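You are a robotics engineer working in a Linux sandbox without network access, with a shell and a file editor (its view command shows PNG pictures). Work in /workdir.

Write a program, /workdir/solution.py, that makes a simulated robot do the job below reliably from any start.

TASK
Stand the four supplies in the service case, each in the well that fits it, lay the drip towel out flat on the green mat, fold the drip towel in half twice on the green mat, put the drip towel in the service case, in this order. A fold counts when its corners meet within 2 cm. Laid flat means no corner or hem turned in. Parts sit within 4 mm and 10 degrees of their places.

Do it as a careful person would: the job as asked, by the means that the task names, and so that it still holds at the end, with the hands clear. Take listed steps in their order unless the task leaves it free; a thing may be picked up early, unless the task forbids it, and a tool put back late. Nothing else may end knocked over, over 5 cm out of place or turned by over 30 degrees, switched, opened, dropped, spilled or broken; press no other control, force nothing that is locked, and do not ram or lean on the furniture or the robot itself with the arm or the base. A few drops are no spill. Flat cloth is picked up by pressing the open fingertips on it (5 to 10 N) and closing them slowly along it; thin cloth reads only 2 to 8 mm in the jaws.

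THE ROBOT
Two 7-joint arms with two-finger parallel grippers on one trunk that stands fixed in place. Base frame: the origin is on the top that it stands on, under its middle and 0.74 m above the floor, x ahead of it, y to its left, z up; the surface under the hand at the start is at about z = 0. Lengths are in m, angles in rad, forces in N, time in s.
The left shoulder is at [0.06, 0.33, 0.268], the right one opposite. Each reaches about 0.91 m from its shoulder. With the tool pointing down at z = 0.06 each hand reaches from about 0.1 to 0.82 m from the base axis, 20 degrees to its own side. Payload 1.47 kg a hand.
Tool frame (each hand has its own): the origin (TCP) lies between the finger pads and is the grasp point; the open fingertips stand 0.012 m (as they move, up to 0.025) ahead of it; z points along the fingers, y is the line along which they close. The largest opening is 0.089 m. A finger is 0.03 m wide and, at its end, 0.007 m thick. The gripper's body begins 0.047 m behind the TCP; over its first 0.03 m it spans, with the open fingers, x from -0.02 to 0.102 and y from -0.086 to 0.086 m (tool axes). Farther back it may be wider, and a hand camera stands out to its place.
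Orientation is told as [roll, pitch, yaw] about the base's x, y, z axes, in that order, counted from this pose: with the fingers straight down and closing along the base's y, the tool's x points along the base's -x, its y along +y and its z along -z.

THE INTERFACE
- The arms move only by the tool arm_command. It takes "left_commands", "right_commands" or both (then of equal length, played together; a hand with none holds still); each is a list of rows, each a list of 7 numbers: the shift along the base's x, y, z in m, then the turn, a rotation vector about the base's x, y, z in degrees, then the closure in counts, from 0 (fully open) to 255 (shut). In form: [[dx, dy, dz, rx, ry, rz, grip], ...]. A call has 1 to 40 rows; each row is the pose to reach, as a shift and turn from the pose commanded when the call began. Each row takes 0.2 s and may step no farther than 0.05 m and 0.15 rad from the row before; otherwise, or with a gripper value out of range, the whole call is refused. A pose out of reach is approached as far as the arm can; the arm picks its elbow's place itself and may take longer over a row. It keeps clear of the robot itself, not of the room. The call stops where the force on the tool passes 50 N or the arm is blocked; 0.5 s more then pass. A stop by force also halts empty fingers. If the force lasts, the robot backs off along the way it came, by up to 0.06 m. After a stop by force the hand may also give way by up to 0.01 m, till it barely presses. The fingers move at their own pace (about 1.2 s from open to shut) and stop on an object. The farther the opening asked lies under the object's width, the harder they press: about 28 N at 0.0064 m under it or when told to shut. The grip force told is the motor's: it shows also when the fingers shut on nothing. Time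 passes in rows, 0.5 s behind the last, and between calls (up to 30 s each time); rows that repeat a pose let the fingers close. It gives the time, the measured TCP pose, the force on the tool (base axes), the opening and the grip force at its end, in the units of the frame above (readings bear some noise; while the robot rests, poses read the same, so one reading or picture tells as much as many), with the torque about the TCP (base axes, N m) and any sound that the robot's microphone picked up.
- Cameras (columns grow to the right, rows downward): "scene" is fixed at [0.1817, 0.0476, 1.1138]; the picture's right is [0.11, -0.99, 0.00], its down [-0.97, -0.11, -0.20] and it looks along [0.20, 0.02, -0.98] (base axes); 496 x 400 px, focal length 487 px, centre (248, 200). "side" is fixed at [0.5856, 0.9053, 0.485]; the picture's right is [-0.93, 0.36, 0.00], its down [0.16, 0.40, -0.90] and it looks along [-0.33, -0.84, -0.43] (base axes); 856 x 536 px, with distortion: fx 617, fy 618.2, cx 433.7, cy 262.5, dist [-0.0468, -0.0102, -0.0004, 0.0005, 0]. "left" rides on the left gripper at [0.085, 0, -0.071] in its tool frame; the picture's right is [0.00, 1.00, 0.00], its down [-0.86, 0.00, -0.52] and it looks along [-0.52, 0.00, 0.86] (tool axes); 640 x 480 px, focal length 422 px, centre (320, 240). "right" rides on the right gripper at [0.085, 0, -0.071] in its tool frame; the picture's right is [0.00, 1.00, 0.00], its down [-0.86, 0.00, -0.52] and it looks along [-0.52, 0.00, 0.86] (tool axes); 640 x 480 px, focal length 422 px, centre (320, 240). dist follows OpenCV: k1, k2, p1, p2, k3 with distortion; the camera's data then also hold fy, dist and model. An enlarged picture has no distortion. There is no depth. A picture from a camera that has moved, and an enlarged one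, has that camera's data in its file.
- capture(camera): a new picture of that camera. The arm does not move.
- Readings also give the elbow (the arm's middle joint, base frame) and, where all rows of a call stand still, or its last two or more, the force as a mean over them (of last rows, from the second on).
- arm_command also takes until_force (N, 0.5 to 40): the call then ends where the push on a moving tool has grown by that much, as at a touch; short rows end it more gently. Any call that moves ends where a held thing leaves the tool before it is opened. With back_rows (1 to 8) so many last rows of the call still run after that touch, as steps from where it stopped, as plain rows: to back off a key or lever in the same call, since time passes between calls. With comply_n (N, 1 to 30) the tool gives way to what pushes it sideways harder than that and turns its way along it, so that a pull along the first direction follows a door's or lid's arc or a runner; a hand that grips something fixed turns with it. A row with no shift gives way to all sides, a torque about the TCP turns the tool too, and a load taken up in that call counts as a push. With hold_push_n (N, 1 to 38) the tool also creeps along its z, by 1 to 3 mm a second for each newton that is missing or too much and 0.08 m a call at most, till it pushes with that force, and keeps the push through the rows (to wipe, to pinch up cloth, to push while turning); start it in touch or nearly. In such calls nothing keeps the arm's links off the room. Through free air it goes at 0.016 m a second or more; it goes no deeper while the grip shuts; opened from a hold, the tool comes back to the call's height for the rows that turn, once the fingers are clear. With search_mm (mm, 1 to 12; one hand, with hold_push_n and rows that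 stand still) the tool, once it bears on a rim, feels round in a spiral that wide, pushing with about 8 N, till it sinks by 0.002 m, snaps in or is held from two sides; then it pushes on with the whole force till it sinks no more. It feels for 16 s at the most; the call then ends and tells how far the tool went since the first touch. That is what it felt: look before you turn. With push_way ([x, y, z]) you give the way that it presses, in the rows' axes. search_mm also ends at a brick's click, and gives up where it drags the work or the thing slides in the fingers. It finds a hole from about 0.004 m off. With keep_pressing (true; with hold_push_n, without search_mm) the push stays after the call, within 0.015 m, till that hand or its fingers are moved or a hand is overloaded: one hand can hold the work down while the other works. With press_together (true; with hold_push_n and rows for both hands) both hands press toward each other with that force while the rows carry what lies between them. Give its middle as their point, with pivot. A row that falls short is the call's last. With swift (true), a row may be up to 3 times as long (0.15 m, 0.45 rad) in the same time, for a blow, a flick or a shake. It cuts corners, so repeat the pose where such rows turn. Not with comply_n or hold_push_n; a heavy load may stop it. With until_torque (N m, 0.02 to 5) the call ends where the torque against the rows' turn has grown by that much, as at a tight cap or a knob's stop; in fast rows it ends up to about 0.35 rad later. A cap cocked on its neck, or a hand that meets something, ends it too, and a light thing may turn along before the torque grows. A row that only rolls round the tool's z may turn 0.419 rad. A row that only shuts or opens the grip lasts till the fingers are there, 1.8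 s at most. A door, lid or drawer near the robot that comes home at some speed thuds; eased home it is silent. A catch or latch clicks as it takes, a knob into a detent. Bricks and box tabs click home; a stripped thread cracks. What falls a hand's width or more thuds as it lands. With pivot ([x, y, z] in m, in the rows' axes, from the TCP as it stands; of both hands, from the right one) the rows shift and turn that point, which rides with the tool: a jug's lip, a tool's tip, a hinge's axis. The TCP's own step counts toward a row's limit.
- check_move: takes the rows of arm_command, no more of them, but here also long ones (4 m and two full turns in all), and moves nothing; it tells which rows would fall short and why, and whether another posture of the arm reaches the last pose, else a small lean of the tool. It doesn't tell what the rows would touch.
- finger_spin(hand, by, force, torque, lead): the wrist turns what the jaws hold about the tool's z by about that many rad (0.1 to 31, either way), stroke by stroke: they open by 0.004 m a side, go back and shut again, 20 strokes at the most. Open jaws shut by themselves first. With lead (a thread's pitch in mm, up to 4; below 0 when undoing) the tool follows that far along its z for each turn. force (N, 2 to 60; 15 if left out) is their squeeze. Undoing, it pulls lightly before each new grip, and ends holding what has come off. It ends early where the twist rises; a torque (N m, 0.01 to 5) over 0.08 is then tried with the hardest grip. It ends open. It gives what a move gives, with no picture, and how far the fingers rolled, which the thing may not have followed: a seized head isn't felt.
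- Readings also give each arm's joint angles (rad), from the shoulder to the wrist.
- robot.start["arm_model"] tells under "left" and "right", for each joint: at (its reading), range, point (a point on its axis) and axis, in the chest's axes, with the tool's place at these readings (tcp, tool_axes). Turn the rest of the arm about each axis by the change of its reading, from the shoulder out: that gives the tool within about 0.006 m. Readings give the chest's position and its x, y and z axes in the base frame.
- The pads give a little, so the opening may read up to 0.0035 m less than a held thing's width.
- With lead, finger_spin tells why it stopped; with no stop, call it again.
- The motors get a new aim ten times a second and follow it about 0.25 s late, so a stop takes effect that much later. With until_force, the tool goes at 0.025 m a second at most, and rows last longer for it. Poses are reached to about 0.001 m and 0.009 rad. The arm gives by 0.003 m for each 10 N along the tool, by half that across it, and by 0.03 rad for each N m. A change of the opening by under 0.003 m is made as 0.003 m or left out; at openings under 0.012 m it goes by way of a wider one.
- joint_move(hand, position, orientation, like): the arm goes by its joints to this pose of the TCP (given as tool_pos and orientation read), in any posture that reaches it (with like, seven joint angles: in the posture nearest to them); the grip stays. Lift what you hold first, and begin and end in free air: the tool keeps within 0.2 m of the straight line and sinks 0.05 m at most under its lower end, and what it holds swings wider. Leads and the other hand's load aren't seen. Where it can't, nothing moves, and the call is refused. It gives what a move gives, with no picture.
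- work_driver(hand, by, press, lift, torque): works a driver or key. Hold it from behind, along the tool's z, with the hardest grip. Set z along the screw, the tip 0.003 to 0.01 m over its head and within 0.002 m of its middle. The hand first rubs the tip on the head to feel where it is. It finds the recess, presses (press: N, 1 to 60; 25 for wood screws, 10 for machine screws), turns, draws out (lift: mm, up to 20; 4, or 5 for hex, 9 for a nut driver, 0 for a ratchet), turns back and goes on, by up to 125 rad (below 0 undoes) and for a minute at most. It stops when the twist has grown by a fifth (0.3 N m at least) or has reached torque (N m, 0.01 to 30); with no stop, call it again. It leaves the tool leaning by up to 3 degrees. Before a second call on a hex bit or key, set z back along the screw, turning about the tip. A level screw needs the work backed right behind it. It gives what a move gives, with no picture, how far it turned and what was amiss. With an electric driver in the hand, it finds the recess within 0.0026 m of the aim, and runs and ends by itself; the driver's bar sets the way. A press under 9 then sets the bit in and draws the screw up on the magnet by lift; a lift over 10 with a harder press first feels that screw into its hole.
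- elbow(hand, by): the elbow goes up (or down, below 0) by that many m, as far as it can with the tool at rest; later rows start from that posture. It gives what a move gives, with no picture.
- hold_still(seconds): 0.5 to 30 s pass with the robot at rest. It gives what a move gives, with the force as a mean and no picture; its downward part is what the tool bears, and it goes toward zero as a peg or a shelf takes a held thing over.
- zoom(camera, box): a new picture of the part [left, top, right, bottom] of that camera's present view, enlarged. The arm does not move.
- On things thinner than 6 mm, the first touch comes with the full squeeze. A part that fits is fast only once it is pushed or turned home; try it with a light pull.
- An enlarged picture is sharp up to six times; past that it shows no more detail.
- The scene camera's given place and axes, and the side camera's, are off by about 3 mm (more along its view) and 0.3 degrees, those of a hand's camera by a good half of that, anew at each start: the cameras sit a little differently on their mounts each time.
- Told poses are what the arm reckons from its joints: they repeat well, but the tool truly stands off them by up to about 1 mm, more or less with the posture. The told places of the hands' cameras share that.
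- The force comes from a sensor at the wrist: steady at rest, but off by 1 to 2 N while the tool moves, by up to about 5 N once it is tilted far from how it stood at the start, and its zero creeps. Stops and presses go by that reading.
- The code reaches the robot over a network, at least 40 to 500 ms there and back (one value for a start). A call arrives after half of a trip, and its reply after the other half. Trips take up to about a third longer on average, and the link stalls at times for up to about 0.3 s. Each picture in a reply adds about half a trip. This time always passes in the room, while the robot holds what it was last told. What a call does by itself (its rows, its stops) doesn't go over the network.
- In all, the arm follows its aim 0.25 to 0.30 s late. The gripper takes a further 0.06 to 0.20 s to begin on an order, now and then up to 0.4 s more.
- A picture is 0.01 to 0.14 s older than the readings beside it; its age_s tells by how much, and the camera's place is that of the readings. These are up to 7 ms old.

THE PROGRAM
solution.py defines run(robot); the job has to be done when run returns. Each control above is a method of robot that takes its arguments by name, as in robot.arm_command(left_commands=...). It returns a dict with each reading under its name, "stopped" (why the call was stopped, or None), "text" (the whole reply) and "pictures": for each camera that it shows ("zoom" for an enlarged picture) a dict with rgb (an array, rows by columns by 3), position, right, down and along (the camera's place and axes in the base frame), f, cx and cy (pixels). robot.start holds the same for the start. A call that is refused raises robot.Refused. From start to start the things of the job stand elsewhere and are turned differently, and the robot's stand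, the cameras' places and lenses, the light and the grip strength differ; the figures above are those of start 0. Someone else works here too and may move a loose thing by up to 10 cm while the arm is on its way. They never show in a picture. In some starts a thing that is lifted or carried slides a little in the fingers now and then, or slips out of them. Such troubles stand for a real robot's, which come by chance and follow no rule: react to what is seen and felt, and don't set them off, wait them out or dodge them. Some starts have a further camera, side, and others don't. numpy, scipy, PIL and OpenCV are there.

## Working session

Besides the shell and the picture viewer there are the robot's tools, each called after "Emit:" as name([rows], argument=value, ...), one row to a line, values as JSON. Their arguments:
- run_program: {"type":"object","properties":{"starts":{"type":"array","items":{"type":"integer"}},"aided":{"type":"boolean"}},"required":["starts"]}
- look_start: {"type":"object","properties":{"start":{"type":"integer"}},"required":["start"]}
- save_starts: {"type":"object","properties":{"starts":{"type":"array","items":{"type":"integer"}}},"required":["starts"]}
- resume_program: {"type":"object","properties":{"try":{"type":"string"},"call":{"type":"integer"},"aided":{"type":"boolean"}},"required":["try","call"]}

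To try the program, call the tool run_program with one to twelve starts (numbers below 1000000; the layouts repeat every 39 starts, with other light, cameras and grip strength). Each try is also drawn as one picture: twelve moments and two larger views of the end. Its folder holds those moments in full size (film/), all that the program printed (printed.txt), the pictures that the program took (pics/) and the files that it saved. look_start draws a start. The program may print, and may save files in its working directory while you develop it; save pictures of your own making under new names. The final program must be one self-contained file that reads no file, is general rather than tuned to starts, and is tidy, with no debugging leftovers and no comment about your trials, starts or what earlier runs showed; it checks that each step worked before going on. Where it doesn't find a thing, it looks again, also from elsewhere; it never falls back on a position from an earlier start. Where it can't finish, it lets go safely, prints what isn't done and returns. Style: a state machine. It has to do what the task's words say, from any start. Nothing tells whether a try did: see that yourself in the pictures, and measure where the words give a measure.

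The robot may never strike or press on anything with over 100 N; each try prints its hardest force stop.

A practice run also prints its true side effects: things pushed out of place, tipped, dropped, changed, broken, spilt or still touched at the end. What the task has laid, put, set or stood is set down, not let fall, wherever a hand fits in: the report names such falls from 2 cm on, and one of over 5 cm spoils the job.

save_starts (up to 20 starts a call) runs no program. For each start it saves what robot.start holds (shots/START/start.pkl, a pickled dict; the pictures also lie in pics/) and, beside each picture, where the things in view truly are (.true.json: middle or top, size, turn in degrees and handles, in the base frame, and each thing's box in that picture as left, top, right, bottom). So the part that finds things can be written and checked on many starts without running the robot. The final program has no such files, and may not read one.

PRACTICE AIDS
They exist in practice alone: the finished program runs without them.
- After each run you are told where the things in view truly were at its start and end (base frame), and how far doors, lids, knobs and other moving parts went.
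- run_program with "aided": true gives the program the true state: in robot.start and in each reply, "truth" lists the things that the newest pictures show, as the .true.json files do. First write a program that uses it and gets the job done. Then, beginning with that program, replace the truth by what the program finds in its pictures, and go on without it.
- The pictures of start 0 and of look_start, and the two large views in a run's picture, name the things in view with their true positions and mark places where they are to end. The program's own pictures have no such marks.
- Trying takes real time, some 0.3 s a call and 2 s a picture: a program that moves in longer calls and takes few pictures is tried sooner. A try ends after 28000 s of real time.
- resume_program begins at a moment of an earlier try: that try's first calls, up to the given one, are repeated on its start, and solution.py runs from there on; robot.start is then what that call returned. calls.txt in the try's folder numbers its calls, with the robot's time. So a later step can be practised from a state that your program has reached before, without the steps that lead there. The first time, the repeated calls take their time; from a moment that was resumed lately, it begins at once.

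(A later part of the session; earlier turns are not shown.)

```bash
cd /workdir; cat src/d_vision.py; python3 dev/fv.py 040 1 | cut -c1-200 | head -120
```

```text
# ---------------------------------------------------------------- seeing

MAP_CELL = 0.0015
MAP_CORNER = vec(0.0, -0.8)
MAP_SHAPE = (540, 1000)


class View:
    """One picture with its camera."""

    def __init__(self, picture):
        self.rgb = np.ascontiguousarray(picture["rgb"])
        self.clear = np.ones(self.rgb.shape[:2], np.float32)
        self.eye = np.array(picture["position"], float)
        self.axes = np.array([picture[name] for name in ("right", "down", "along")], float)
        self.focal = float(picture["f"])
        self.centre = vec(picture["cx"], picture["cy"]) - 0.5
        self.edge_maps = {}
        self.hand = None

    def remounted(self, mount):
        """The same picture with the camera shifted and turned in its own axes."""
        view = copy.copy(self)
        view.eye, view.axes = self.eye + mount[:3] @ self.axes, turn(mount[3:]) @ self.axes
        return view

    def project(self, points):
        local = (np.asarray(points) - self.eye) @ self.axes.T
        return self.centre + self.focal * local[..., :2] / np.maximum(local[..., 2:], 1e-3)

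    def on_plane(self, pixels, z):
        flat = (np.asarray(pixels, float) - self.centre) / self.focal
        rays = flat @ self.axes[:2] + self.axes[2]
        return (self.eye + rays * (z - self.eye[2]) / rays[..., 2:])[..., :2]

    def sample(self, image, points):
        pixels = self.project(points).astype(np.float32)
        return cv2.remap(image, pixels[..., 0], pixels[..., 1], cv2.INTER_LINEAR)

    def sees(self, points):
        return self.sample(self.clear, points) > 0.99

    def edge_map(self, sigma):
        """At each pixel the squared slope of the colour, as a vector at twice its angle."""
        if sigma not in self.edge_maps:
            down, right = np.gradient(blur(np.float32(self.rgb), sigma) * sigma ** 0.7, axis=(0, 1))
            self.edge_maps[sigma] = np.dstack([(right ** 2 - down ** 2).mean(2), (2 * right * down).mean(2)])
        return self.edge_maps[sigma]

    def mask_fingers(self, pose, opening):
        self.hand = pose
        for side in (-1, 1):
            block = [(x, side * (opening / 2 + y), z) for x in (-0.02, 0.018)
                     for y, z in ((-0.003, 0.024), (0.012, 0.024), (-0.003, -0.05), (0.04, -0.05))]
            pixels = self.project(pose.place(np.array(block)))
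            cv2.fillConvexPoly(self.clear, cv2.convexHull(pixels.astype(np.int32)), 0)


def blur(image, sigma):
    return cv2.GaussianBlur(image, (0, 0), sigma)


def hue_mask(rgb, hues, saturation, value):
    hsv = cv2.cvtColor(blur(rgb, 0.8), cv2.COLOR_RGB2HSV)
    return cv2.inRange(hsv, (hues[0], saturation, value), (hues[1], 255, 255)).astype(np.float32) / 255


def yellow(rgb):
    return hue_mask(rgb, (17, 36), 95, 50)


def green(rgb):
    return hue_mask(rgb, (50, 100), 45, 35)


def map_points(z):
    i, j = np.indices(MAP_SHAPE)
    return np.dstack([MAP_CORNER[0] + i * MAP_CELL, MAP_CORNER[1] + j * MAP_CELL, np.full(MAP_SHAPE, z)])


def from_map(contour):
    return MAP_CORNER + contour.reshape(-1, 2)[:, ::-1] * MAP_CELL


def disc(radius):
    size = 2 * int(round(radius / MAP_CELL)) + 1
    return cv2.getStructuringElement(cv2.MORPH_ELLIPSE, (size, size))


def largest_blob(mask):
    count, labels, stats, _ = cv2.connectedComponentsWithStats(mask.astype(np.uint8))
    if count < 2:
        return np.zeros(mask.shape, np.uint8)
    return (labels == 1 + np.argmax(stats[1:, cv2.CC_STAT_AREA])).astype(np.uint8)


def colour_map(views, colour, z):
    """Cells that every view which sees them shows in the colour, and the cells seen."""
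    points = map_points(z)
    seen, other = np.zeros(MAP_SHAPE, bool), np.zeros(MAP_SHAPE, bool)
    for view in views:
        visible = view.sees(points)
        seen |= visible
        other |= visible & (view.sample(colour(view.rgb), points) < 0.5)
    return seen & ~other, seen


class Square(NamedTuple):
    """A rectangle on the table: `angle` is that of its first side."""
    centre: np.ndarray
    angle: float
    size: np.ndarray

    @classmethod
    def around(cls, points):
        centre, size, degrees = cv2.minAreaRect(np.float32(points * 1000))
        angle = wrap(np.radians(degrees), np.pi / 2)
        if abs(wrap(angle - np.radians(degrees), np.pi)) > 1:
            size = size[::-1]
        return cls(np.array(centre) / 1000, angle, np.array(size) / 1000)

    def place(self, ahead, left):
        return self.centre + ahead * along(self.angle) + left * perp(along(self.angle))

    def local(self, points):
        return (points - self.centre) @ np.array([along(self.angle), perp(along(self.angle))]).T

    def corners(self):
        a, b = self.size / 2
        return np.array([self.place(*c) for c in ((a, b), (-a, b), (-a, -b), (a, -b))])

    def beyond(self, points):
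        """How far the points lie outside; below zero inside."""
        return (np.abs(self.local(points)) - self.size / 2).max(-1)

    def wall_balls(self, height):
        """Balls that stand for walls of this height round the rectangle."""
        inner = Square(self.centre, self.angle, self.size - 0.02).corners()
        spots = [a + s * (b - a) for a, b in zip(inner, np.roll(inner, 1, 0))
                 for s in np.linspace(0, 1, int(norm(b - a) / 0.02), endpoint=False)]
        return np.array([[*spot, height - 0.015, 0.015] for spot in spots])


def find_box(patch, size):
    """The rectangle of this size that the patch fills best and overflows least, with its score."""
    shrink, best = 2, (-1.0, None)
    small = cv2.resize(patch.astype(np.float32), None, fx=1 / shrink, fy=1 / shrink,
                       interpolation=cv2.INTER_AREA)
    offsets = np.moveaxis(np.mgrid[-36:37, -36:37], 0, -1) * shrink * MAP_CELL
    for angle in np.radians(np.arange(-90, 90, 10)):
        beyond = (np.abs(Square(vec(0, 0), angle, size).local(offsets)) - size / 2).max(-1)
        inside, ring = beyond < -0.002, (beyond > 0.005) & (beyond < 0.02)
        scores = cv2.filter2D(small, -1, np.float32(inside / inside.sum() - ring / ring.sum()),
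                              borderType=cv2.BORDER_CONSTANT)
        cell = np.unravel_index(np.argmax(scores), scores.shape)
        if scores[cell] > best[0]:
            best = scores[cell], Square(MAP_CORNER + (shrink * np.array(cell) + 0.5) * MAP_CELL, angle, size)
    return best


def find_mat(views):
    patch = cv2.morphologyEx(np.uint8(colour_map(views, green, 0.0)[0]), cv2.MORPH_CLOSE, disc(0.004))
    patch = largest_blob(cv2.morphologyEx(patch, cv2.MORPH_OPEN, disc(0.006)))
    if patch.sum() * MAP_CELL ** 2 < 0.03:
        raise Setback("the mat is not in view")
    return Square.around(from_map(cv2.findNonZero(patch)))


class Relief:
    """Heights of the towel, from matching the grain of its weave in two views."""
    CELL = 0.001
    LEVELS = np.r_[-0.002:0.016:0.001, 0.016:0.06:0.0015]
    UNKNOWN = 0.02

    def __init__(self, views, mat, rim):
        both = np.vstack([mat.corners(), rim])
        self.origin = both.min(0) - 0.03
        x, y = np.float32(np.mgrid[[slice(a, b, self.CELL) for a, b in zip(self.origin, both.max(0) + 0.03)]])
        ground = np.dstack([x, y, 0 * x])
        grains = [self.grain(view, ground, yellow) for view in views]
        shift = self.register(*(blur(self.grain(view, ground, green), 1) for view in views))
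        grains[1] = cv2.warpAffine(grains[1], shift, x.shape[::-1], flags=cv2.INTER_LINEAR | cv2.WARP_INVERSE_MAP)
        (top, left), (bottom, right) = np.int32((np.array([rim.min(0) - 0.02, rim.max(0) + 0.02]) - self.origin) / self.CELL)
        x, y = x[top:bottom, left:right], y[top:bottom, left:right]
        scores = np.array([self.match(*(self.lifted(view, grain, x, y, z) for view, grain in zip(views, grains)))
                           for z in self.LEVELS])
        levels = self.LEVELS[:, None, None]
        weights = np.exp(25 * (scores - scores.max(0))) * (np.abs(levels - self.LEVELS[scores.argmax(0)]) < 0.0031)
        self.heights = np.where(scores.max(0) > 0.27, (weights * levels).sum(0) / weights.sum(0), self.UNKNOWN)
        self.corner = vec(x[1, 1], y[1, 1])

    @staticmethod
    def grain(view, ground, colour):
        """The fine pattern of what has this colour, as if it lay on the table."""
        mask = cv2.erode(np.float32((view.sample(colour(view.rgb), ground) > 0.5) & view.sees(ground)), np.ones((5, 5)))
        light = np.log(view.sample(np.float32(view.rgb), ground)[..., :2].sum(2) + 10) * mask
        fine, coarse = (blur(light, sigma) / (blur(mask, sigma) + 1e-4) for sigma in (0.9, 3.5))
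        detail = (fine - coarse) * mask
        return np.tanh(detail / (2.25 * np.median(np.abs(detail[mask > 0])) + 1e-6)) if mask.any() else detail

    @staticmethod
    def register(first, second):
        """The small affine shift that lays two pictures of the mat's grid on each other."""
        scores = cv2.matchTemplate(second, first[8:-8, 8:-8], cv2.TM_CCORR)
        row, column = np.array(np.unravel_index(scores.argmax(), scores.shape)) - 8
        shift = np.float32([[1, 0, column], [0, 1, row]])
        try:
            return cv2.findTransformECC(first, second, shift.copy(), cv2.MOTION_AFFINE, (3, 20, 1e-3), None, 3)[1]
        except cv2.error:
            return shift

    def lifted(self, view, grain, x, y, z):
        spread = z / (view.eye[2] - z)
        rows, columns = ((c + (c - eye) * spread - origin) / self.CELL for c, eye, origin in zip((x, y), view.eye, self.origin))
        return cv2.remap(grain, np.float32(columns), np.float32(rows), cv2.INTER_LINEAR)

    @staticmethod
    def match(a, b):
        ab, aa, bb = (blur(cv2.resize(product, None, fx=1 / 3, fy=1 / 3, interpolation=cv2.INTER_AREA), 2)
                      for product in (a * b, a * a, b * b))
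        return ab / (np.sqrt(aa * bb) + 0.03)

    def __call__(self, points):
        cells = np.moveaxis((points - self.corner) / (3 * self.CELL), -1, 0)
        return ndimage.map_coordinates(self.heights, cells, order=1, cval=self.UNKNOWN)


class Corner(NamedTuple):
    """A point of an outline, with the straight hems that leave it forward and backward."""
    index: int
    point: np.ndarray
    angle: float
    ways: tuple
    lengths: tuple

    def inward(self):
        return unit(self.ways[0] + self.ways[1])

    def skew(self):
        return abs(self.angle - np.pi / 2)


class Outline:
    """The towel's rim seen from above, anticlockwise, with a point every SPACING."""
    SPACING = 0.002

    def __init__(self, blob):
        contours = cv2.findContours(blob, cv2.RETR_EXTERNAL, cv2.CHAIN_APPROX_NONE)[0]
        rim = ndimage.gaussian_filter1d(from_map(max(contours, key=len)), 1.2, axis=0, mode="wrap")
        if cv2.contourArea(np.float32(rim), oriented=True) < 0:
            rim = rim[::-1]
        rim = np.vstack([rim, rim[:1]])
        run = np.r_[0, np.cumsum(np.linalg.norm(np.diff(rim, axis=0), axis=1))]
        steps = np.arange(0, run[-1], self.SPACING)
        self.points = np.column_stack([np.interp(steps, run, rim[:, k]) for k in (0, 1)])
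        self.area = float(cv2.contourArea(np.float32(self.points)))
        self.centre = MAP_CORNER + np.array(ndimage.center_of_mass(blob)) * MAP_CELL
        self.box = Square.around(self.points)
        self.corners = self.find_corners()

    def stretch(self, index, sense, start, end):
        """The points from `start` to `end` along the rim from a point, forward or backward."""
        steps = np.arange(round(start / self.SPACING), round(end / self.SPACING) + 1)
        return self.points[(index + sense * steps) % len(self.points)]

    def hem(self, index, sense, bends):
        """Direction of the rim as it leaves a point, and how far it runs on without a bend."""
        near = self.stretch(index, sense, 0.008, 0.04)
        way = np.linalg.svd(near - near.mean(0))[2][0]
        ahead = bends[(index + sense * np.arange(12, 170)) % len(bends)]
        sharp = np.flatnonzero(np.abs(ahead) > np.radians(28))
        length = self.SPACING * (12 + (sharp[0] if len(sharp) else len(ahead))) + 0.008
        return way * np.sign(way @ (near[-1] - near[0])), length

    def bends(self, span):
        steps = round(span / self.SPACING)
        before = self.points - np.roll(self.points, steps, 0)
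        after = np.roll(self.points, -steps, 0) - self.points
        return wrap(np.arctan2(after[:, 1], after[:, 0]) - np.arctan2(before[:, 1], before[:, 0]))

    def find_corners(self):
        wide, tight = self.bends(0.026), self.bends(0.016)
        peaks = (wide == ndimage.maximum_filter1d(wide, 19, mode="wrap")) & (wide > np.radians(45))
        corners = []
        for index in np.flatnonzero(peaks):
            ways, lengths = zip(*(self.hem(index, sense, tight) for sense in (1, -1)))
            angle = np.arccos(np.clip(ways[0] @ ways[1], -1, 1))
            corners.append(Corner(index, self.points[index], angle, ways, lengths))
        return corners

    def fills(self, size, short, over, notch):
        """Tells if this is a rectangle of about this size, with no deeper notch at a corner or in a side."""
        excess = self.box.size - size
        gaps = np.linalg.norm(self.points[:, None] - self.box.corners(), axis=2).min(0)
        dbg('fills', excess, gaps, -self.box.beyond(self.points).min())
        return -short < excess.min() and excess.max() < over and max(*gaps, -self.box.beyond(self.points).min()) < notch


0 draw>0.43 draw>0.59 Tf79>0.74 Tf10>0.92 Tf15>0.96 Tn91>0.98 Tf4>0.98 Tf-80>0.98 Tf-89>0.97
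154567 draw>0.45 draw>0.5 Tf72>0.94 Tf-7>0.98 Tn92>0.97 Tf1>0.97 Tn85>0.99 Tn1>0.97 Tf-5>0.96
175610 draw>0.55 Tn82>0.92 Tf2>0.98 Tn88>0.97 Tn87>0.97 Tf4>0.98 Tn91>0.98 Tn88>0.96 Tf1>0.89
20 draw>0.35 draw>0.47 Tf54>0.81 Tf68>0.96 Tn-88>0.97 Tn-91>0.96 Tn-89>0.96 Tn-90>0.98 Tn2>0.98
272218 draw>0.35 Tf-34>0.97 Tf0>0.96 Tf9>1.0 Tf-1>0.99 Tn93>0.96 Tn-90>0.99 Tf-2>0.99 Tf1>0.97
329875 draw>0.5 draw>0.54 Tn84>0.78 Tf-90>0.99 Tf5>0.99 Tn92>0.96 Tf1>0.98 Tn85>0.96 Tf2>0.93 Tf2>0.98
35 draw>0.64 Tn84>0.98 Tn90>0.96 Tf0>0.99 Tn85>0.98 Tn90>0.87 Tf-87>0.84 Tf3>0.85 Tf4>0.93 Tn100>0.98
489037 draw>0.55 Tn81>0.95 Tf6>0.98 Tn91>0.96 Tf2>0.79 Tf89>0.86 Tf1>0.99 Tf11>0.97 Tf0>1.0
578296 draw>0.4 Tn89>0.82 Tf67>0.98 Tn89>0.98 Tn90>0.99 Tf0>1.0 Tn1>0.99 Tn91>0.99
637059 draw>0.58 Tf-104>0.81 Tf85>0.97 Tn92>0.98 Tf1>0.98 Tn-90>0.93 Tn-85>0.98 Tf93>0.95 Tn0>0.69
836590 draw>0.33 Ff27>0.46 Ff-38>0.47 Tf-7>0.92 Tf-3>0.97 Tf-3>0.99 Tf-1>0.97 Tn85>0.95
84551 draw>0.55 Tf49>0.59 Ff-20>0.57 Tf-11>0.98 Tf1>1.0 Tn-92>1.0 Tf-2>1.0 Tn5>0.88 Tn89>0.96
489037 6 Tf2 0.96 0.79 0.795 231 24 0.05 -0.023 pi.045 fo5 h.036 st0 ir0 no posture reaches the place
329875 10 Tf2 0.96 0.93 0.926 286 12 0.018 -0.026 pi.045 fo5 h.036 st0 ir1 no posture reaches the place
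0 6 Tf15 0.92 0.96 0.958 260 12 0.019 -0.027 pi.035 fo5 h.046 st0 ir0 no posture reaches the place
154567 10 Tf-5 0.97 0.96 0.987 309 16 0.017 -0.004 pi.045 fo5 h.046 st0 ir0 
272218 4 Tf0 0.97 0.96 0.963 302 10 0.014 0.004 pi.035 fo5 h.036 st0 ir0 
272218 10 Tf1 0.99 0.97 0.981 306 9 0.017 -0.013 pi.035 fo5 h.036 st0 ir0 no posture reaches the place
637059 4 Tf85 0.81 0.97 0.989 301 23 0.023 -0.007 pi.035 fo2 h.046 st0 ir1 
0 9 Tf-80 0.98 0.98 0.981 300 14 0.014 -0.030 pi.035 fo2 h.036 st0 ir0 
272218 6 Tf-1 1.0 0.99 0.988 311 7 0.014 -0.007 pi.045 fo5 h.036 st0 ir0 
329875 6 Tf5 0.99 0.99 0.984 310 1 0.01 -0.008 pi.045 fo5 h.046 st0 ir1 
272218 5 Tf9 0.96 1.0 0.993 311 9 0.013 -0.015 pi.045 fo2 h.046 st0 ir0 
578296 7 Tf0 0.99 1.0 1.005 311 7 0.011 -0.027 pi.045 fo2 h.046 st0 ir1 
35 8 Tf-87 0.87 0.84 0.838 254 39 0.039 -0.026 pi.045 fo5 h.036 st.008 ir0 
35 9 Tf3 0.84 0.85 0.857 215 28 0.03 -0.016 pi.035 fo2 h.046 st.008 ir0 the right hand did not arrive
35 10 Tf4 0.85 0.93 0.932 279 2 0.016 0.002 pi.035 fo2 h.036 st.008 ir0 
0 10 Tf-89 0.98 0.97 0.980 305 19 0.019 -0.021 pi.035 fo5 h.046 st.008 ir0 
154567 7 Tf1 0.97 0.97 0.988 302 10 0.017 -0.010 pi.035 fo2 h.036 st.008 ir1 
836590 6 Tf-3 0.92 0.97 0.988 299 18 0.018 -0.032 pi.045 fo2 h.036 st.008 ir1 
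836590 8 Tf-1 0.99 0.97 0.989 302 18 0.018 -0.016 pi.035 fo2 h.046 st.008 ir0 
0 8 Tf4 0.98 0.98 0.987 295 6 0.016 0.003 pi.035 fo5 h.036 st.008 ir0 
578296 4 Tf67 0.82 0.98 0.986 307 11 0.016 -0.027 pi.045 fo5 h.046 st.008 ir1 
637059 6 Tf1 0.98 0.98 0.978 303 20 0.02 -0.010 pi.045 fo5 h.036 st.008 ir1 
489037 10 Tf0 0.97 1.0 1.010 311 7 0.013 0.001 pi.035 fo2 h.046 st.008 ir0 
84551 6 Tf1 0.98 1.0 1.005 311 6 0.014 -0.022 pi.035 fo2 h.036 st.008 ir1 
175610 10 Tf1 0.96 0.89 0.906 198 12 0.028 -0.024 pi.035 fo5 h.036 st.014 ir1 the left hand did not arrive
637059 9 Tf93 0.98 0.95 0.967 255 16 0.024 -0.019 pi.045 fo2 h.036 st.014 ir1 
20 5 Tf68 0.81 0.96 0.987 299 21 0.021 -0.006 pi.045 fo5 h.046 st.014 ir0 
489037 9 Tf11 0.99 0.97 1.000 312 13 0.016 -0.016 pi.035 fo5 h.046 st.014 ir1 
154567 5 Tf-7 0.94 0.98 0.997 307 6 0.016 -0.004 pi.045 fo2 h.046 st.014 ir1 
175610 4 Tf2 0.92 0.98 0.985 307 6 0.013 -0.031 pi.035 fo2 h.046 st.014 ir0 the left hand did not arrive
175610 7 Tf4 0.97 0.98 0.982 299 6 0.014 -0.041 pi.035 fo2 h.046 st.014 ir0 the left hand did not arrive
329875 8 Tf1 0.96 0.98 0.988 311 8 0.014 -0.022 pi.035 fo5 h.046 st.014 ir0 
329875 11 Tf2 0.93 0.98 0.987 311 11 0.015 -0.028 pi.045 fo2 h.046 st.014 ir1 
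489037 4 Tf6 0.95 0.98 1.003 310 11 0.016 -0.021 pi.035 fo2 h.036 st.014 ir1 
272218 9 Tf-2 0.99 0.99 0.991 311 8 0.014 -0.011 pi.035 fo2 h.046 st.014 ir0 
35 5 Tf0 0.96 0.99 1.001 310 11 0.015 -0.019 pi.045 fo5 h.046 st.014 ir1 
489037 8 Tf1 0.86 0.99 1.001 309 6 0.014 -0.022 pi.045 fo2 h.046 st.014 ir1 the left hand did not arrive
836590 7 Tf-3 0.97 0.99 0.998 309 15 0.016 -0.037 pi.035 fo2 h.036 st.014 ir1 
84551 8 Tf-2 1.0 1.0 1.007 310 4 0.013 0.007 pi.035 fo2 h.036 st.014 ir1 
175610 5 Tn88 0.98 0.97 0.985 304 15 0.015 -0.045 pi.035 fo2 h.046 st0 ir0 
637059 8 Tn-85 0.93 0.98 0.992 306 20 0.02 0.007 pi.035 fo5 h.036 st0 ir0 
35 7 Tn90 0.98 0.87 0.860 210 2 0.032 -0.025 pi.035 fo5 h.036 st.008 ir0 
84551 9 Tn5 1.0 0.88 0.890 245 2 0.025 -0.003 pi.035 fo5 h.046 st.008 ir0 
175610 9 Tn88 0.98 0.96 0.958 300 5 0.012 -0.045 pi.045 fo5 h.036 st.008 ir0 
175610 6 Tn87 0.97 0.97 0.973 301 6 0.014 -0.021 pi.035 fo2 h.046 st.008 ir0 
637059 10 Tn0 0.95 0.69 0.690 119 15 0.034 -0.021 pi.035 fo2 h.036 st.014 ir0 
836590 9 Tn85 0.97 0.95 0.955 268 10 0.016 -0.046 pi.045 fo5 h.036 st.014 ir0 the left hand did not arrive
20 8 Tn-89 0.96 0.96 0.967 301 16 0.016 -0.006 pi.045 fo5 h.036 st.014 ir0 
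84551 10 Tn89 0.88 0.96 0.967 292 21 0.021 -0.005 pi.045 fo5 h.036 st.014 ir0 the right hand did not arrive
20 6 Tn-88 0.96 0.97 0.974 294 16 0.016 -0.006 pi.045 fo2 h.036 st.014 ir0 the right hand did not arrive
35 6 Tn85 0.99 0.98 0.977 302 2 0.014 -0.027 pi.035 fo2 h.046 st.014 ir0 
637059 5 Tn92 0.97 0.98 0.973 294 12 0.014 -0.016 pi.045 fo5 h.046 st.014 ir0 
272218 8 Tn-90 0.96 0.99 0.978 303 5 0.016 -0.023 pi.035 fo2 h.036 st.014 ir0 
578296 8 Tn1 1.0 0.99 0.987 310 5 0.012 -0.033 pi.035 fo5 h.046 st.014 ir0 
272218 7 Tn93 0.99 0.96 0.962 291 4 0.016 -0.020 pi.045 fo2 h.036 st0 ir1 
329875 7 Tn92 0.99 0.96 0.955 302 1 0.015 -0.024 pi.035 fo5 h.036 st0 ir1 no posture reaches the place
329875 9 Tn85 0.98 0.96 0.979 285 22 0.022 -0.020 pi.045 fo2 h.046 st0 ir1 no posture reaches the place
35 4 Tn90 0.98 0.96 0.957 283 1 0.016 -0.028 pi.035 fo2 h.036 st0 ir1 
154567 9 Tn1 0.99 0.97 0.977 303 2 0.016 -0.023 pi.045 fo5 h.046 st0 ir1 
175610 8 Tn91 0.98 0.98 0.983 301 6 0.013 -0.036 pi.035 fo5 h.036 st0 ir1 
20 9 Tn-90 0.96 0.98 1.001 303 18 0.018 -0.011 pi.035 fo2 h.036 st0 ir1 
578296 6 Tn90 0.98 0.99 0.985 311 8 0.013 -0.030 pi.045 fo2 h.036 st0 ir1 
20 7 Tn-91 0.97 0.96 0.964 284 4 0.015 -0.020 pi.035 fo2 h.036 st.008 ir1 
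154567 6 Tn92 0.98 0.97 0.974 299 17 0.017 -0.010 pi.045 fo5 h.046 st.008 ir1 no posture reaches the place
20 10 Tn2 0.98 0.98 0.994 305 18 0.018 -0.016 pi.045 fo5 h.036 st.008 ir1 
154567 8 Tn85 0.97 0.99 0.985 306 5 0.016 -0.007 pi.045 fo2 h.046 st.008 ir1 the left hand did not arrive
84551 7 Tn-92 1.0 1.0 1.003 307 7 0.012 -0.019 pi.045 fo2 h.046 st.008 ir1 
637059 7 Tn-90 0.98 0.93 0.949 286 23 0.023 -0.002 pi.045 fo2 h.046 st.014 ir1 
489037 5 Tn91 0.98 0.96 0.970 285 25 0.025 -0.022 pi.035 fo5 h.036 st.014 ir1 the left hand did not arrive
0 7 Tn91 0.96 0.98 0.974 296 16 0.016 -0.015 pi.045 fo2 h.046 st.014 ir1 
35 11 Tn100 0.93 0.98 0.968 310 6 0.011 -0.025 pi.045 fo2 h.046 st.014 ir1 the left hand did not arrive
578296 5 Tn89 0.98 0.98 0.982 309 12 0.016 -0.026 pi.035 fo2 h.046 st.014 ir1 
578296 9 Tn91 0.99 0.99 0.994 305 10 0.01 -0.011 pi.035 fo5 h.046 st.014 ir1 
[('0', 4, 'Tf79', 'the left hand did not arrive'), ('0', 6, 'Tf15', 'no posture reaches the place'), ('154567', 6, 'Tn92', 'no posture reaches the place'), ('154567', 8, 'Tn85', 'the left hand did not
```

```bash
cd /workdir; for s in 175610 489037 20; do grep -n -B7 "did not arrive" runs/040_start$s/log.txt | cut -c1-420 | head -18; echo ======; done; cat dev/exp24.py; cat dev/fl.py
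```

```text
112-pinched ['left', 'right']
113-  #63 [181.2/489] arm_c12  | l [ 0.629 -0.097  0.357] [ 0.59 -0.06 -1.6 ] F=[-0.6 -0.9 -0.7] w=0.0024 g=28.3 q=[ 0.8  0.5 -0.1  1.3 -0.3  0.9  2.4] | r [ 0.629 -0.272  0.358] [-0.59 -0.06  1.6 ] F=[-0.3  0.8  0. ] w=0.0019 g=27.4 q=[ 2.6 -0.6 -2.   1.2  2.4 -1.1 -1. ]  
114-hung [0.0024, 0.0019]
115-  #64 [186.0/513] arm_c19  | l [ 0.255 -0.096  0.051] [ 0.01 -0.1  -1.6 ] F=[  0.1 -15.1  -0.9] w=0.0024 g=28.5 q=[1.  0.3 0.1 2.3 0.  0.5 2.7] | r [ 0.264 -0.279  0.046] [0.44 0.   1.59] F=[ 0.5 15.3  1. ] w=0.0019 g=27.7 q=[ 2.5 -0.7 -2.1  2.3  2.6 -1.  -0.8]  
116-letgo [0.0024, 0.0019]
117-  #65 [188.9/522] arm_c1  | l [ 0.252 -0.099  0.051] [ 0.01 -0.11 -1.6 ] F=[-0.1 -0.1 -0.4] w=0.0304 g=0.2 q=[1.  0.3 0.1 2.3 0.  0.5 2.7] | r [ 0.263 -0.275  0.044] [ 0.44 -0.    1.59] F=[0.4 0.  0.2] w=0.03 g=0.1 q=[ 2.5 -0.7 -2.1  2.3  2.6 -1.  -0.8]  
118-  #66 [190.9/525] arm_c5  | l [ 0.258 -0.07   0.125] [-0.01 -0.04 -1.57] F=[-0.2  0.  -0.4] w=0.0304 g=0.1 q=[1.  0.1 0.1 2.3 0.  0.8 2.6] | r [ 0.281 -0.293  0.131] [0.44 0.04 1.6 ] F=[ 0.1  0.  -0.2] w=0.03 g=0.1 q=[ 2.3 -0.5 -1.9  2.2  2.8 -1.2 -0.9]  
119:SETBACK the left hand did not arrive
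--
206-pinched ['left', 'right']
207-  #112 [333.0/836] arm_c12  | l [ 0.629 -0.101  0.358] [-0.59  0.02  1.53] F=[-0.6 -0.5 -0.3] w=0.0024 g=28.2 q=[ 0.9  0.5 -0.3  1.2 -0.2  1.  -0.8] | r [ 0.63  -0.282  0.358] [-0.58 -0.06  1.56] F=[-0.4  0.5  0.1] w=0.0029 g=8.7 q=[ 1.9 -1.  -1.2  1.9 -1.3  1.3  2.4]  
208-hung [0.0024, 0.0029]
209-  #113 [337.8/862] arm_c19  | l [ 0.255 -0.096  0.05 ] [-0.01  0.08  1.54] F=[  0.2 -13.5  -0.4] w=0.0024 g=28.2 q=[ 1.1  0.3  0.   2.3  0.1  0.5 -0.5] | r [ 0.263 -0.288  0.046] [0.44 0.02 1.55] F=[ 0.  13.3  0.5] w=0.0029 g=8.9 q=[ 1.5 -1.2 -1.5  2.7 -1.   1.5  2.6]  
210-letgo [0.0024, 0.0029]
211-  #114 [340.8/875] arm_c1  | l [ 0.252 -0.099  0.051] [-0.02  0.09  1.53] F=[-0.2 -0.1 -0.1] w=0.0304 g=0.0 q=[ 1.1  0.3  0.   2.3  0.1  0.5 -0.5] | r [ 0.26  -0.286  0.046] [0.45 0.02 1.55] F=[ 0.3 -0.1  0.6] w=0.0295 g=0.2 q=[ 1.5 -1.2 -1.5  2.7 -1.   1.5  2.6]  
212-  #115 [342.8/879] arm_c5  | l [ 0.26  -0.074  0.126] [0.01 0.02 1.56] F=[-0.2 -0.4 -0.1] w=0.0304 g=0.0 q=[ 1.1  0.1 -0.   2.3  0.   0.8 -0.5] | r [ 0.284 -0.299  0.13 ] [0.43 0.06 1.56] F=[0.3 0.1 0.3] w=0.0295 g=0.2 q=[ 1.5 -1.2 -1.3  2.6 -0.8  1.7  2.6]  
213:SETBACK the left hand did not arrive
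--
======
156-pinched ['left', 'right']
157-  #91 [223.9/612] arm_c19  | l [0.63  0.047 0.358] [ 0.6  -0.18 -1.66] F=[ 0.  -0.1 -0.1] w=0.0024 g=28.2 q=[ 0.6  0.1 -0.2  1.8 -0.1  0.6  2.1] | r [ 0.629 -0.153  0.358] [ 0.61  0.18 -1.49] F=[-0.1  0.3 -0.2] w=0.0024 g=27.9 q=[-1.   1.1  2.   1.9 -1.4  1.3 -0.5]  
158-hung [0.0024, 0.0024]
159-  #92 [228.8/634] arm_c20  | l [0.261 0.053 0.039] [-0.12 -0.23 -1.6 ] F=[ -0.5 -18.1   0.1] w=0.0024 g=28.0 q=[ 0.8 -0.   0.1  2.7  0.7  0.4  1.8] | r [ 0.259 -0.16   0.037] [-0.23  0.23 -1.58] F=[ 0.5 18.1  0.7] w=0.0024 g=28.1 q=[-1.4  1.4  1.5  2.8 -1.3  1.2 -0.3]  
160-letgo [0.0024, 0.0024]
161-  #93 [231.8/644] arm_c1  | l [0.26  0.051 0.04 ] [-0.11 -0.24 -1.6 ] F=[ 0.  -0.3  0.2] w=0.0297 g=0.2 q=[ 0.8 -0.   0.1  2.7  0.7  0.4  1.8] | r [ 0.257 -0.157  0.037] [-0.23  0.24 -1.58] F=[0.2 0.1 0.1] w=0.0297 g=0.0 q=[-1.4  1.4  1.5  2.8 -1.3  1.2 -0.3]  
162-  #94 [233.7/647] arm_c5  | l [0.264 0.082 0.126] [-0.14 -0.18 -1.57] F=[ 0.  -0.1  0. ] w=0.0297 g=0.0 q=[ 0.7 -0.4  0.1  2.7  0.4  0.8  2.1] | r [ 0.271 -0.181  0.128] [-0.23  0.18 -1.57] F=[-0.1  0.1 -0.4] w=0.0297 g=0.1 q=[-1.4  1.4  1.9  2.7 -0.9  1.4 -0.3]  
163:SETBACK the left hand did not arrive
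--
251-pinched ['left', 'right']
252-  #143 [370.5/927] arm_c12  | l [0.63  0.015 0.359] [ 0.59 -0.09 -1.64] F=[ 0.1 -2.8  0.1] w=0.0021 g=27.7 q=[ 1.1  0.2 -0.6  1.7 -0.1  0.7  2.1] | r [ 0.63  -0.145  0.359] [-0.59 -0.12  1.6 ] F=[-0.3  3.4 -0.1] w=0.0024 g=28.0 q=[ 2.1 -0.7 -1.4  1.8 -1.1  1.   2.6]  
253-hung [0.0021, 0.0024]
254-  #144 [375.3/944] arm_c19  | l [0.258 0.021 0.048] [-0.03 -0.15 -1.62] F=[ -0.2 -18.4  -0.9] w=0.0021 g=27.6 q=[ 1.3 -0.  -0.3  2.7  0.3  0.4  2.2] | r [ 0.265 -0.153  0.047] [ 0.43 -0.14  1.54] F=[ 0.3 18.8  0.9] w=0.0021 g=28.2 q=[ 1.9 -1.  -1.6  2.6 -0.8  1.1  2.7]  
255-letgo [0.0021, 0.0021]
256-  #145 [378.2/953] arm_c1  | l [0.257 0.018 0.049] [-0.03 -0.16 -1.62] F=[-0.1 -0.2  0.2] w=0.0301 g=0.1 q=[ 1.3 -0.  -0.3  2.7  0.3  0.4  2.2] | r [ 0.263 -0.15   0.048] [ 0.44 -0.15  1.53] F=[0.2 0.1 0.1] w=0.0301 g=0.0 q=[ 1.9 -1.  -1.6  2.7 -0.8  1.   2.7]  
257-  #146 [379.9/957] arm_c5  | l [0.26  0.045 0.125] [-0.06 -0.1  -1.61] F=[ 0.2  0.  -0.1] w=0.0301 g=0.1 q=[ 1.2 -0.3 -0.3  2.7  0.   0.7  2.4] | r [ 0.282 -0.17   0.128] [ 0.43 -0.08  1.55] F=[ 0.1  0.3 -0.4] w=0.0301 g=0.0 q=[ 1.8 -1.  -1.3  2.6 -0.6  1.3  2.7]  
258:SETBACK the left hand did not arrive
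======
185-pinched ['left', 'right']
186-  #106 [256.3/680] arm_c19  | l [0.577 0.134 0.357] [-0.6   0.19  1.52] F=[ 0.  -0.7  0.3] w=0.0024 g=27.8 q=[-1.   1.2  2.1  2.  -1.5  1.5 -0.4] | r [ 0.579 -0.066  0.358] [-0.59 -0.2   1.62] F=[-0.4 -0.4 -0.2] w=0.0024 g=28.1 q=[-1.3  0.3  1.9  2.  -0.6  0.7  2.5]  
187-hung [0.0024, 0.0024]
188-  #107 [260.6/700] arm_c18  | l [0.247 0.143 0.037] [0.44 0.22 1.63] F=[  0.8 -21.1  -0.3] w=0.0024 g=27.9 q=[-1.3  1.6  1.5  2.7 -1.2  1.4 -0.2] | r [ 0.245 -0.07   0.039] [ 0.19 -0.22  1.55] F=[ 0.1 21.  -0.1] w=0.0024 g=27.7 q=[-1.   0.5  1.6  2.8 -0.4  0.4  2.6]  
189-letgo [0.0024, 0.0024]
190-  #108 [263.6/709] arm_c1  | l [0.244 0.141 0.037] [0.44 0.23 1.63] F=[ 0.3 -0.1 -0.4] w=0.0305 g=0.1 q=[-1.3  1.6  1.5  2.7 -1.2  1.4 -0.2] | r [ 0.244 -0.066  0.039] [ 0.19 -0.24  1.55] F=[0.4 0.3 0.3] w=0.0295 g=0.0 q=[-1.   0.5  1.6  2.8 -0.4  0.4  2.6]  
191-  #109 [265.2/711] arm_c5  | l [0.267 0.166 0.129] [0.42 0.17 1.61] F=[0.3 0.  0.1] w=0.0305 g=0.1 q=[-1.3  1.6  1.8  2.6 -0.9  1.6 -0.2] | r [ 0.251 -0.098  0.127] [ 0.19 -0.17  1.54] F=[0.7 0.5 0.2] w=0.0295 g=0.1 q=[-1.4  0.7  2.1  2.8 -0.5  0.9  2.7]  
192:SETBACK the right hand did not arrive
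======

def flat_setup(spy,S):
    LAST['S']=S%39; LAST['cams']=spy.start['pictures']; log('cams',list(LAST['cams']))
    job=Job(spy); job.body.obstacles['case']=true_case(S).wall_balls(0.03); on_state('ORIENT',job); job.orient()
    return job
def experiment(spy,S):
    global FLIP_COST
    job=flat_setup(spy,S); w=job.towel; b=job.body; rng=np.random.default_rng(S); Z={'n':0}
    def z(tag):
        if Z['n']<2 and 'side' in LAST['cams']:
            side_zoom(tag,at(np.mean([b.pose(h).p for h in HANDS],0),0.02),0.13)
    HOOKS.update(pinned=lambda:z('zp'),swept=lambda:(z('zs'),Z.update(n=Z['n']+1)))
    while time.time()-spy.t0<1250:
        try:
            on_state('INSPECT',job); job.inspect(); job.visits[State.INSPECT]+=1; job.folds=None
            FLIP_COST=rng.choice([-0.2,0.7]) if job.shape.outline.area>0.93*TOWEL**2 else 0.0
            V.update(pin=rng.choice([0.035,0.045]),force=rng.choice([2.0,5.0]),h=rng.choice([0.036,0.046]),stretch=rng.choice([0.0,0.008,0.014]),iron=bool(rng.integers(2)))
            log('variant',{k:float(v) for k,v in V.items()})
            on_state('FLATTEN',job); job.visits[State.FLATTEN]+=1; job.flatten()
        except Setback as e: log('SETBACK',e); job.let_go()
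    on_state('INSPECT',job); job.inspect()
import sys,glob,re
for d in sorted(glob.glob(f'/workdir/runs/{sys.argv[1]}_start*/')):
    L=open(d+'log.txt').read().split('\n'); last=''; n=0
    for i,l in enumerate(L):
        if l.startswith('spread plan'): last=l.split()[3]
        if l.startswith('act'): n+=1
        if l.startswith('towel ') and '[[' in l and float(l.split()[1])>float(sys.argv[2]):
            nx=[x for x in L[i+1:i+6] if x.startswith(('area','fills','STATE'))]
            print(d.split('start')[-1][:-1],'o%02d'%(n+1),last,l.split(' [[')[0][6:],'|',re.sub(r'\s+',' ',' '.join(nx)).replace('0.0','.0').replace('STATE ','').replace('0.3','.3'))
```

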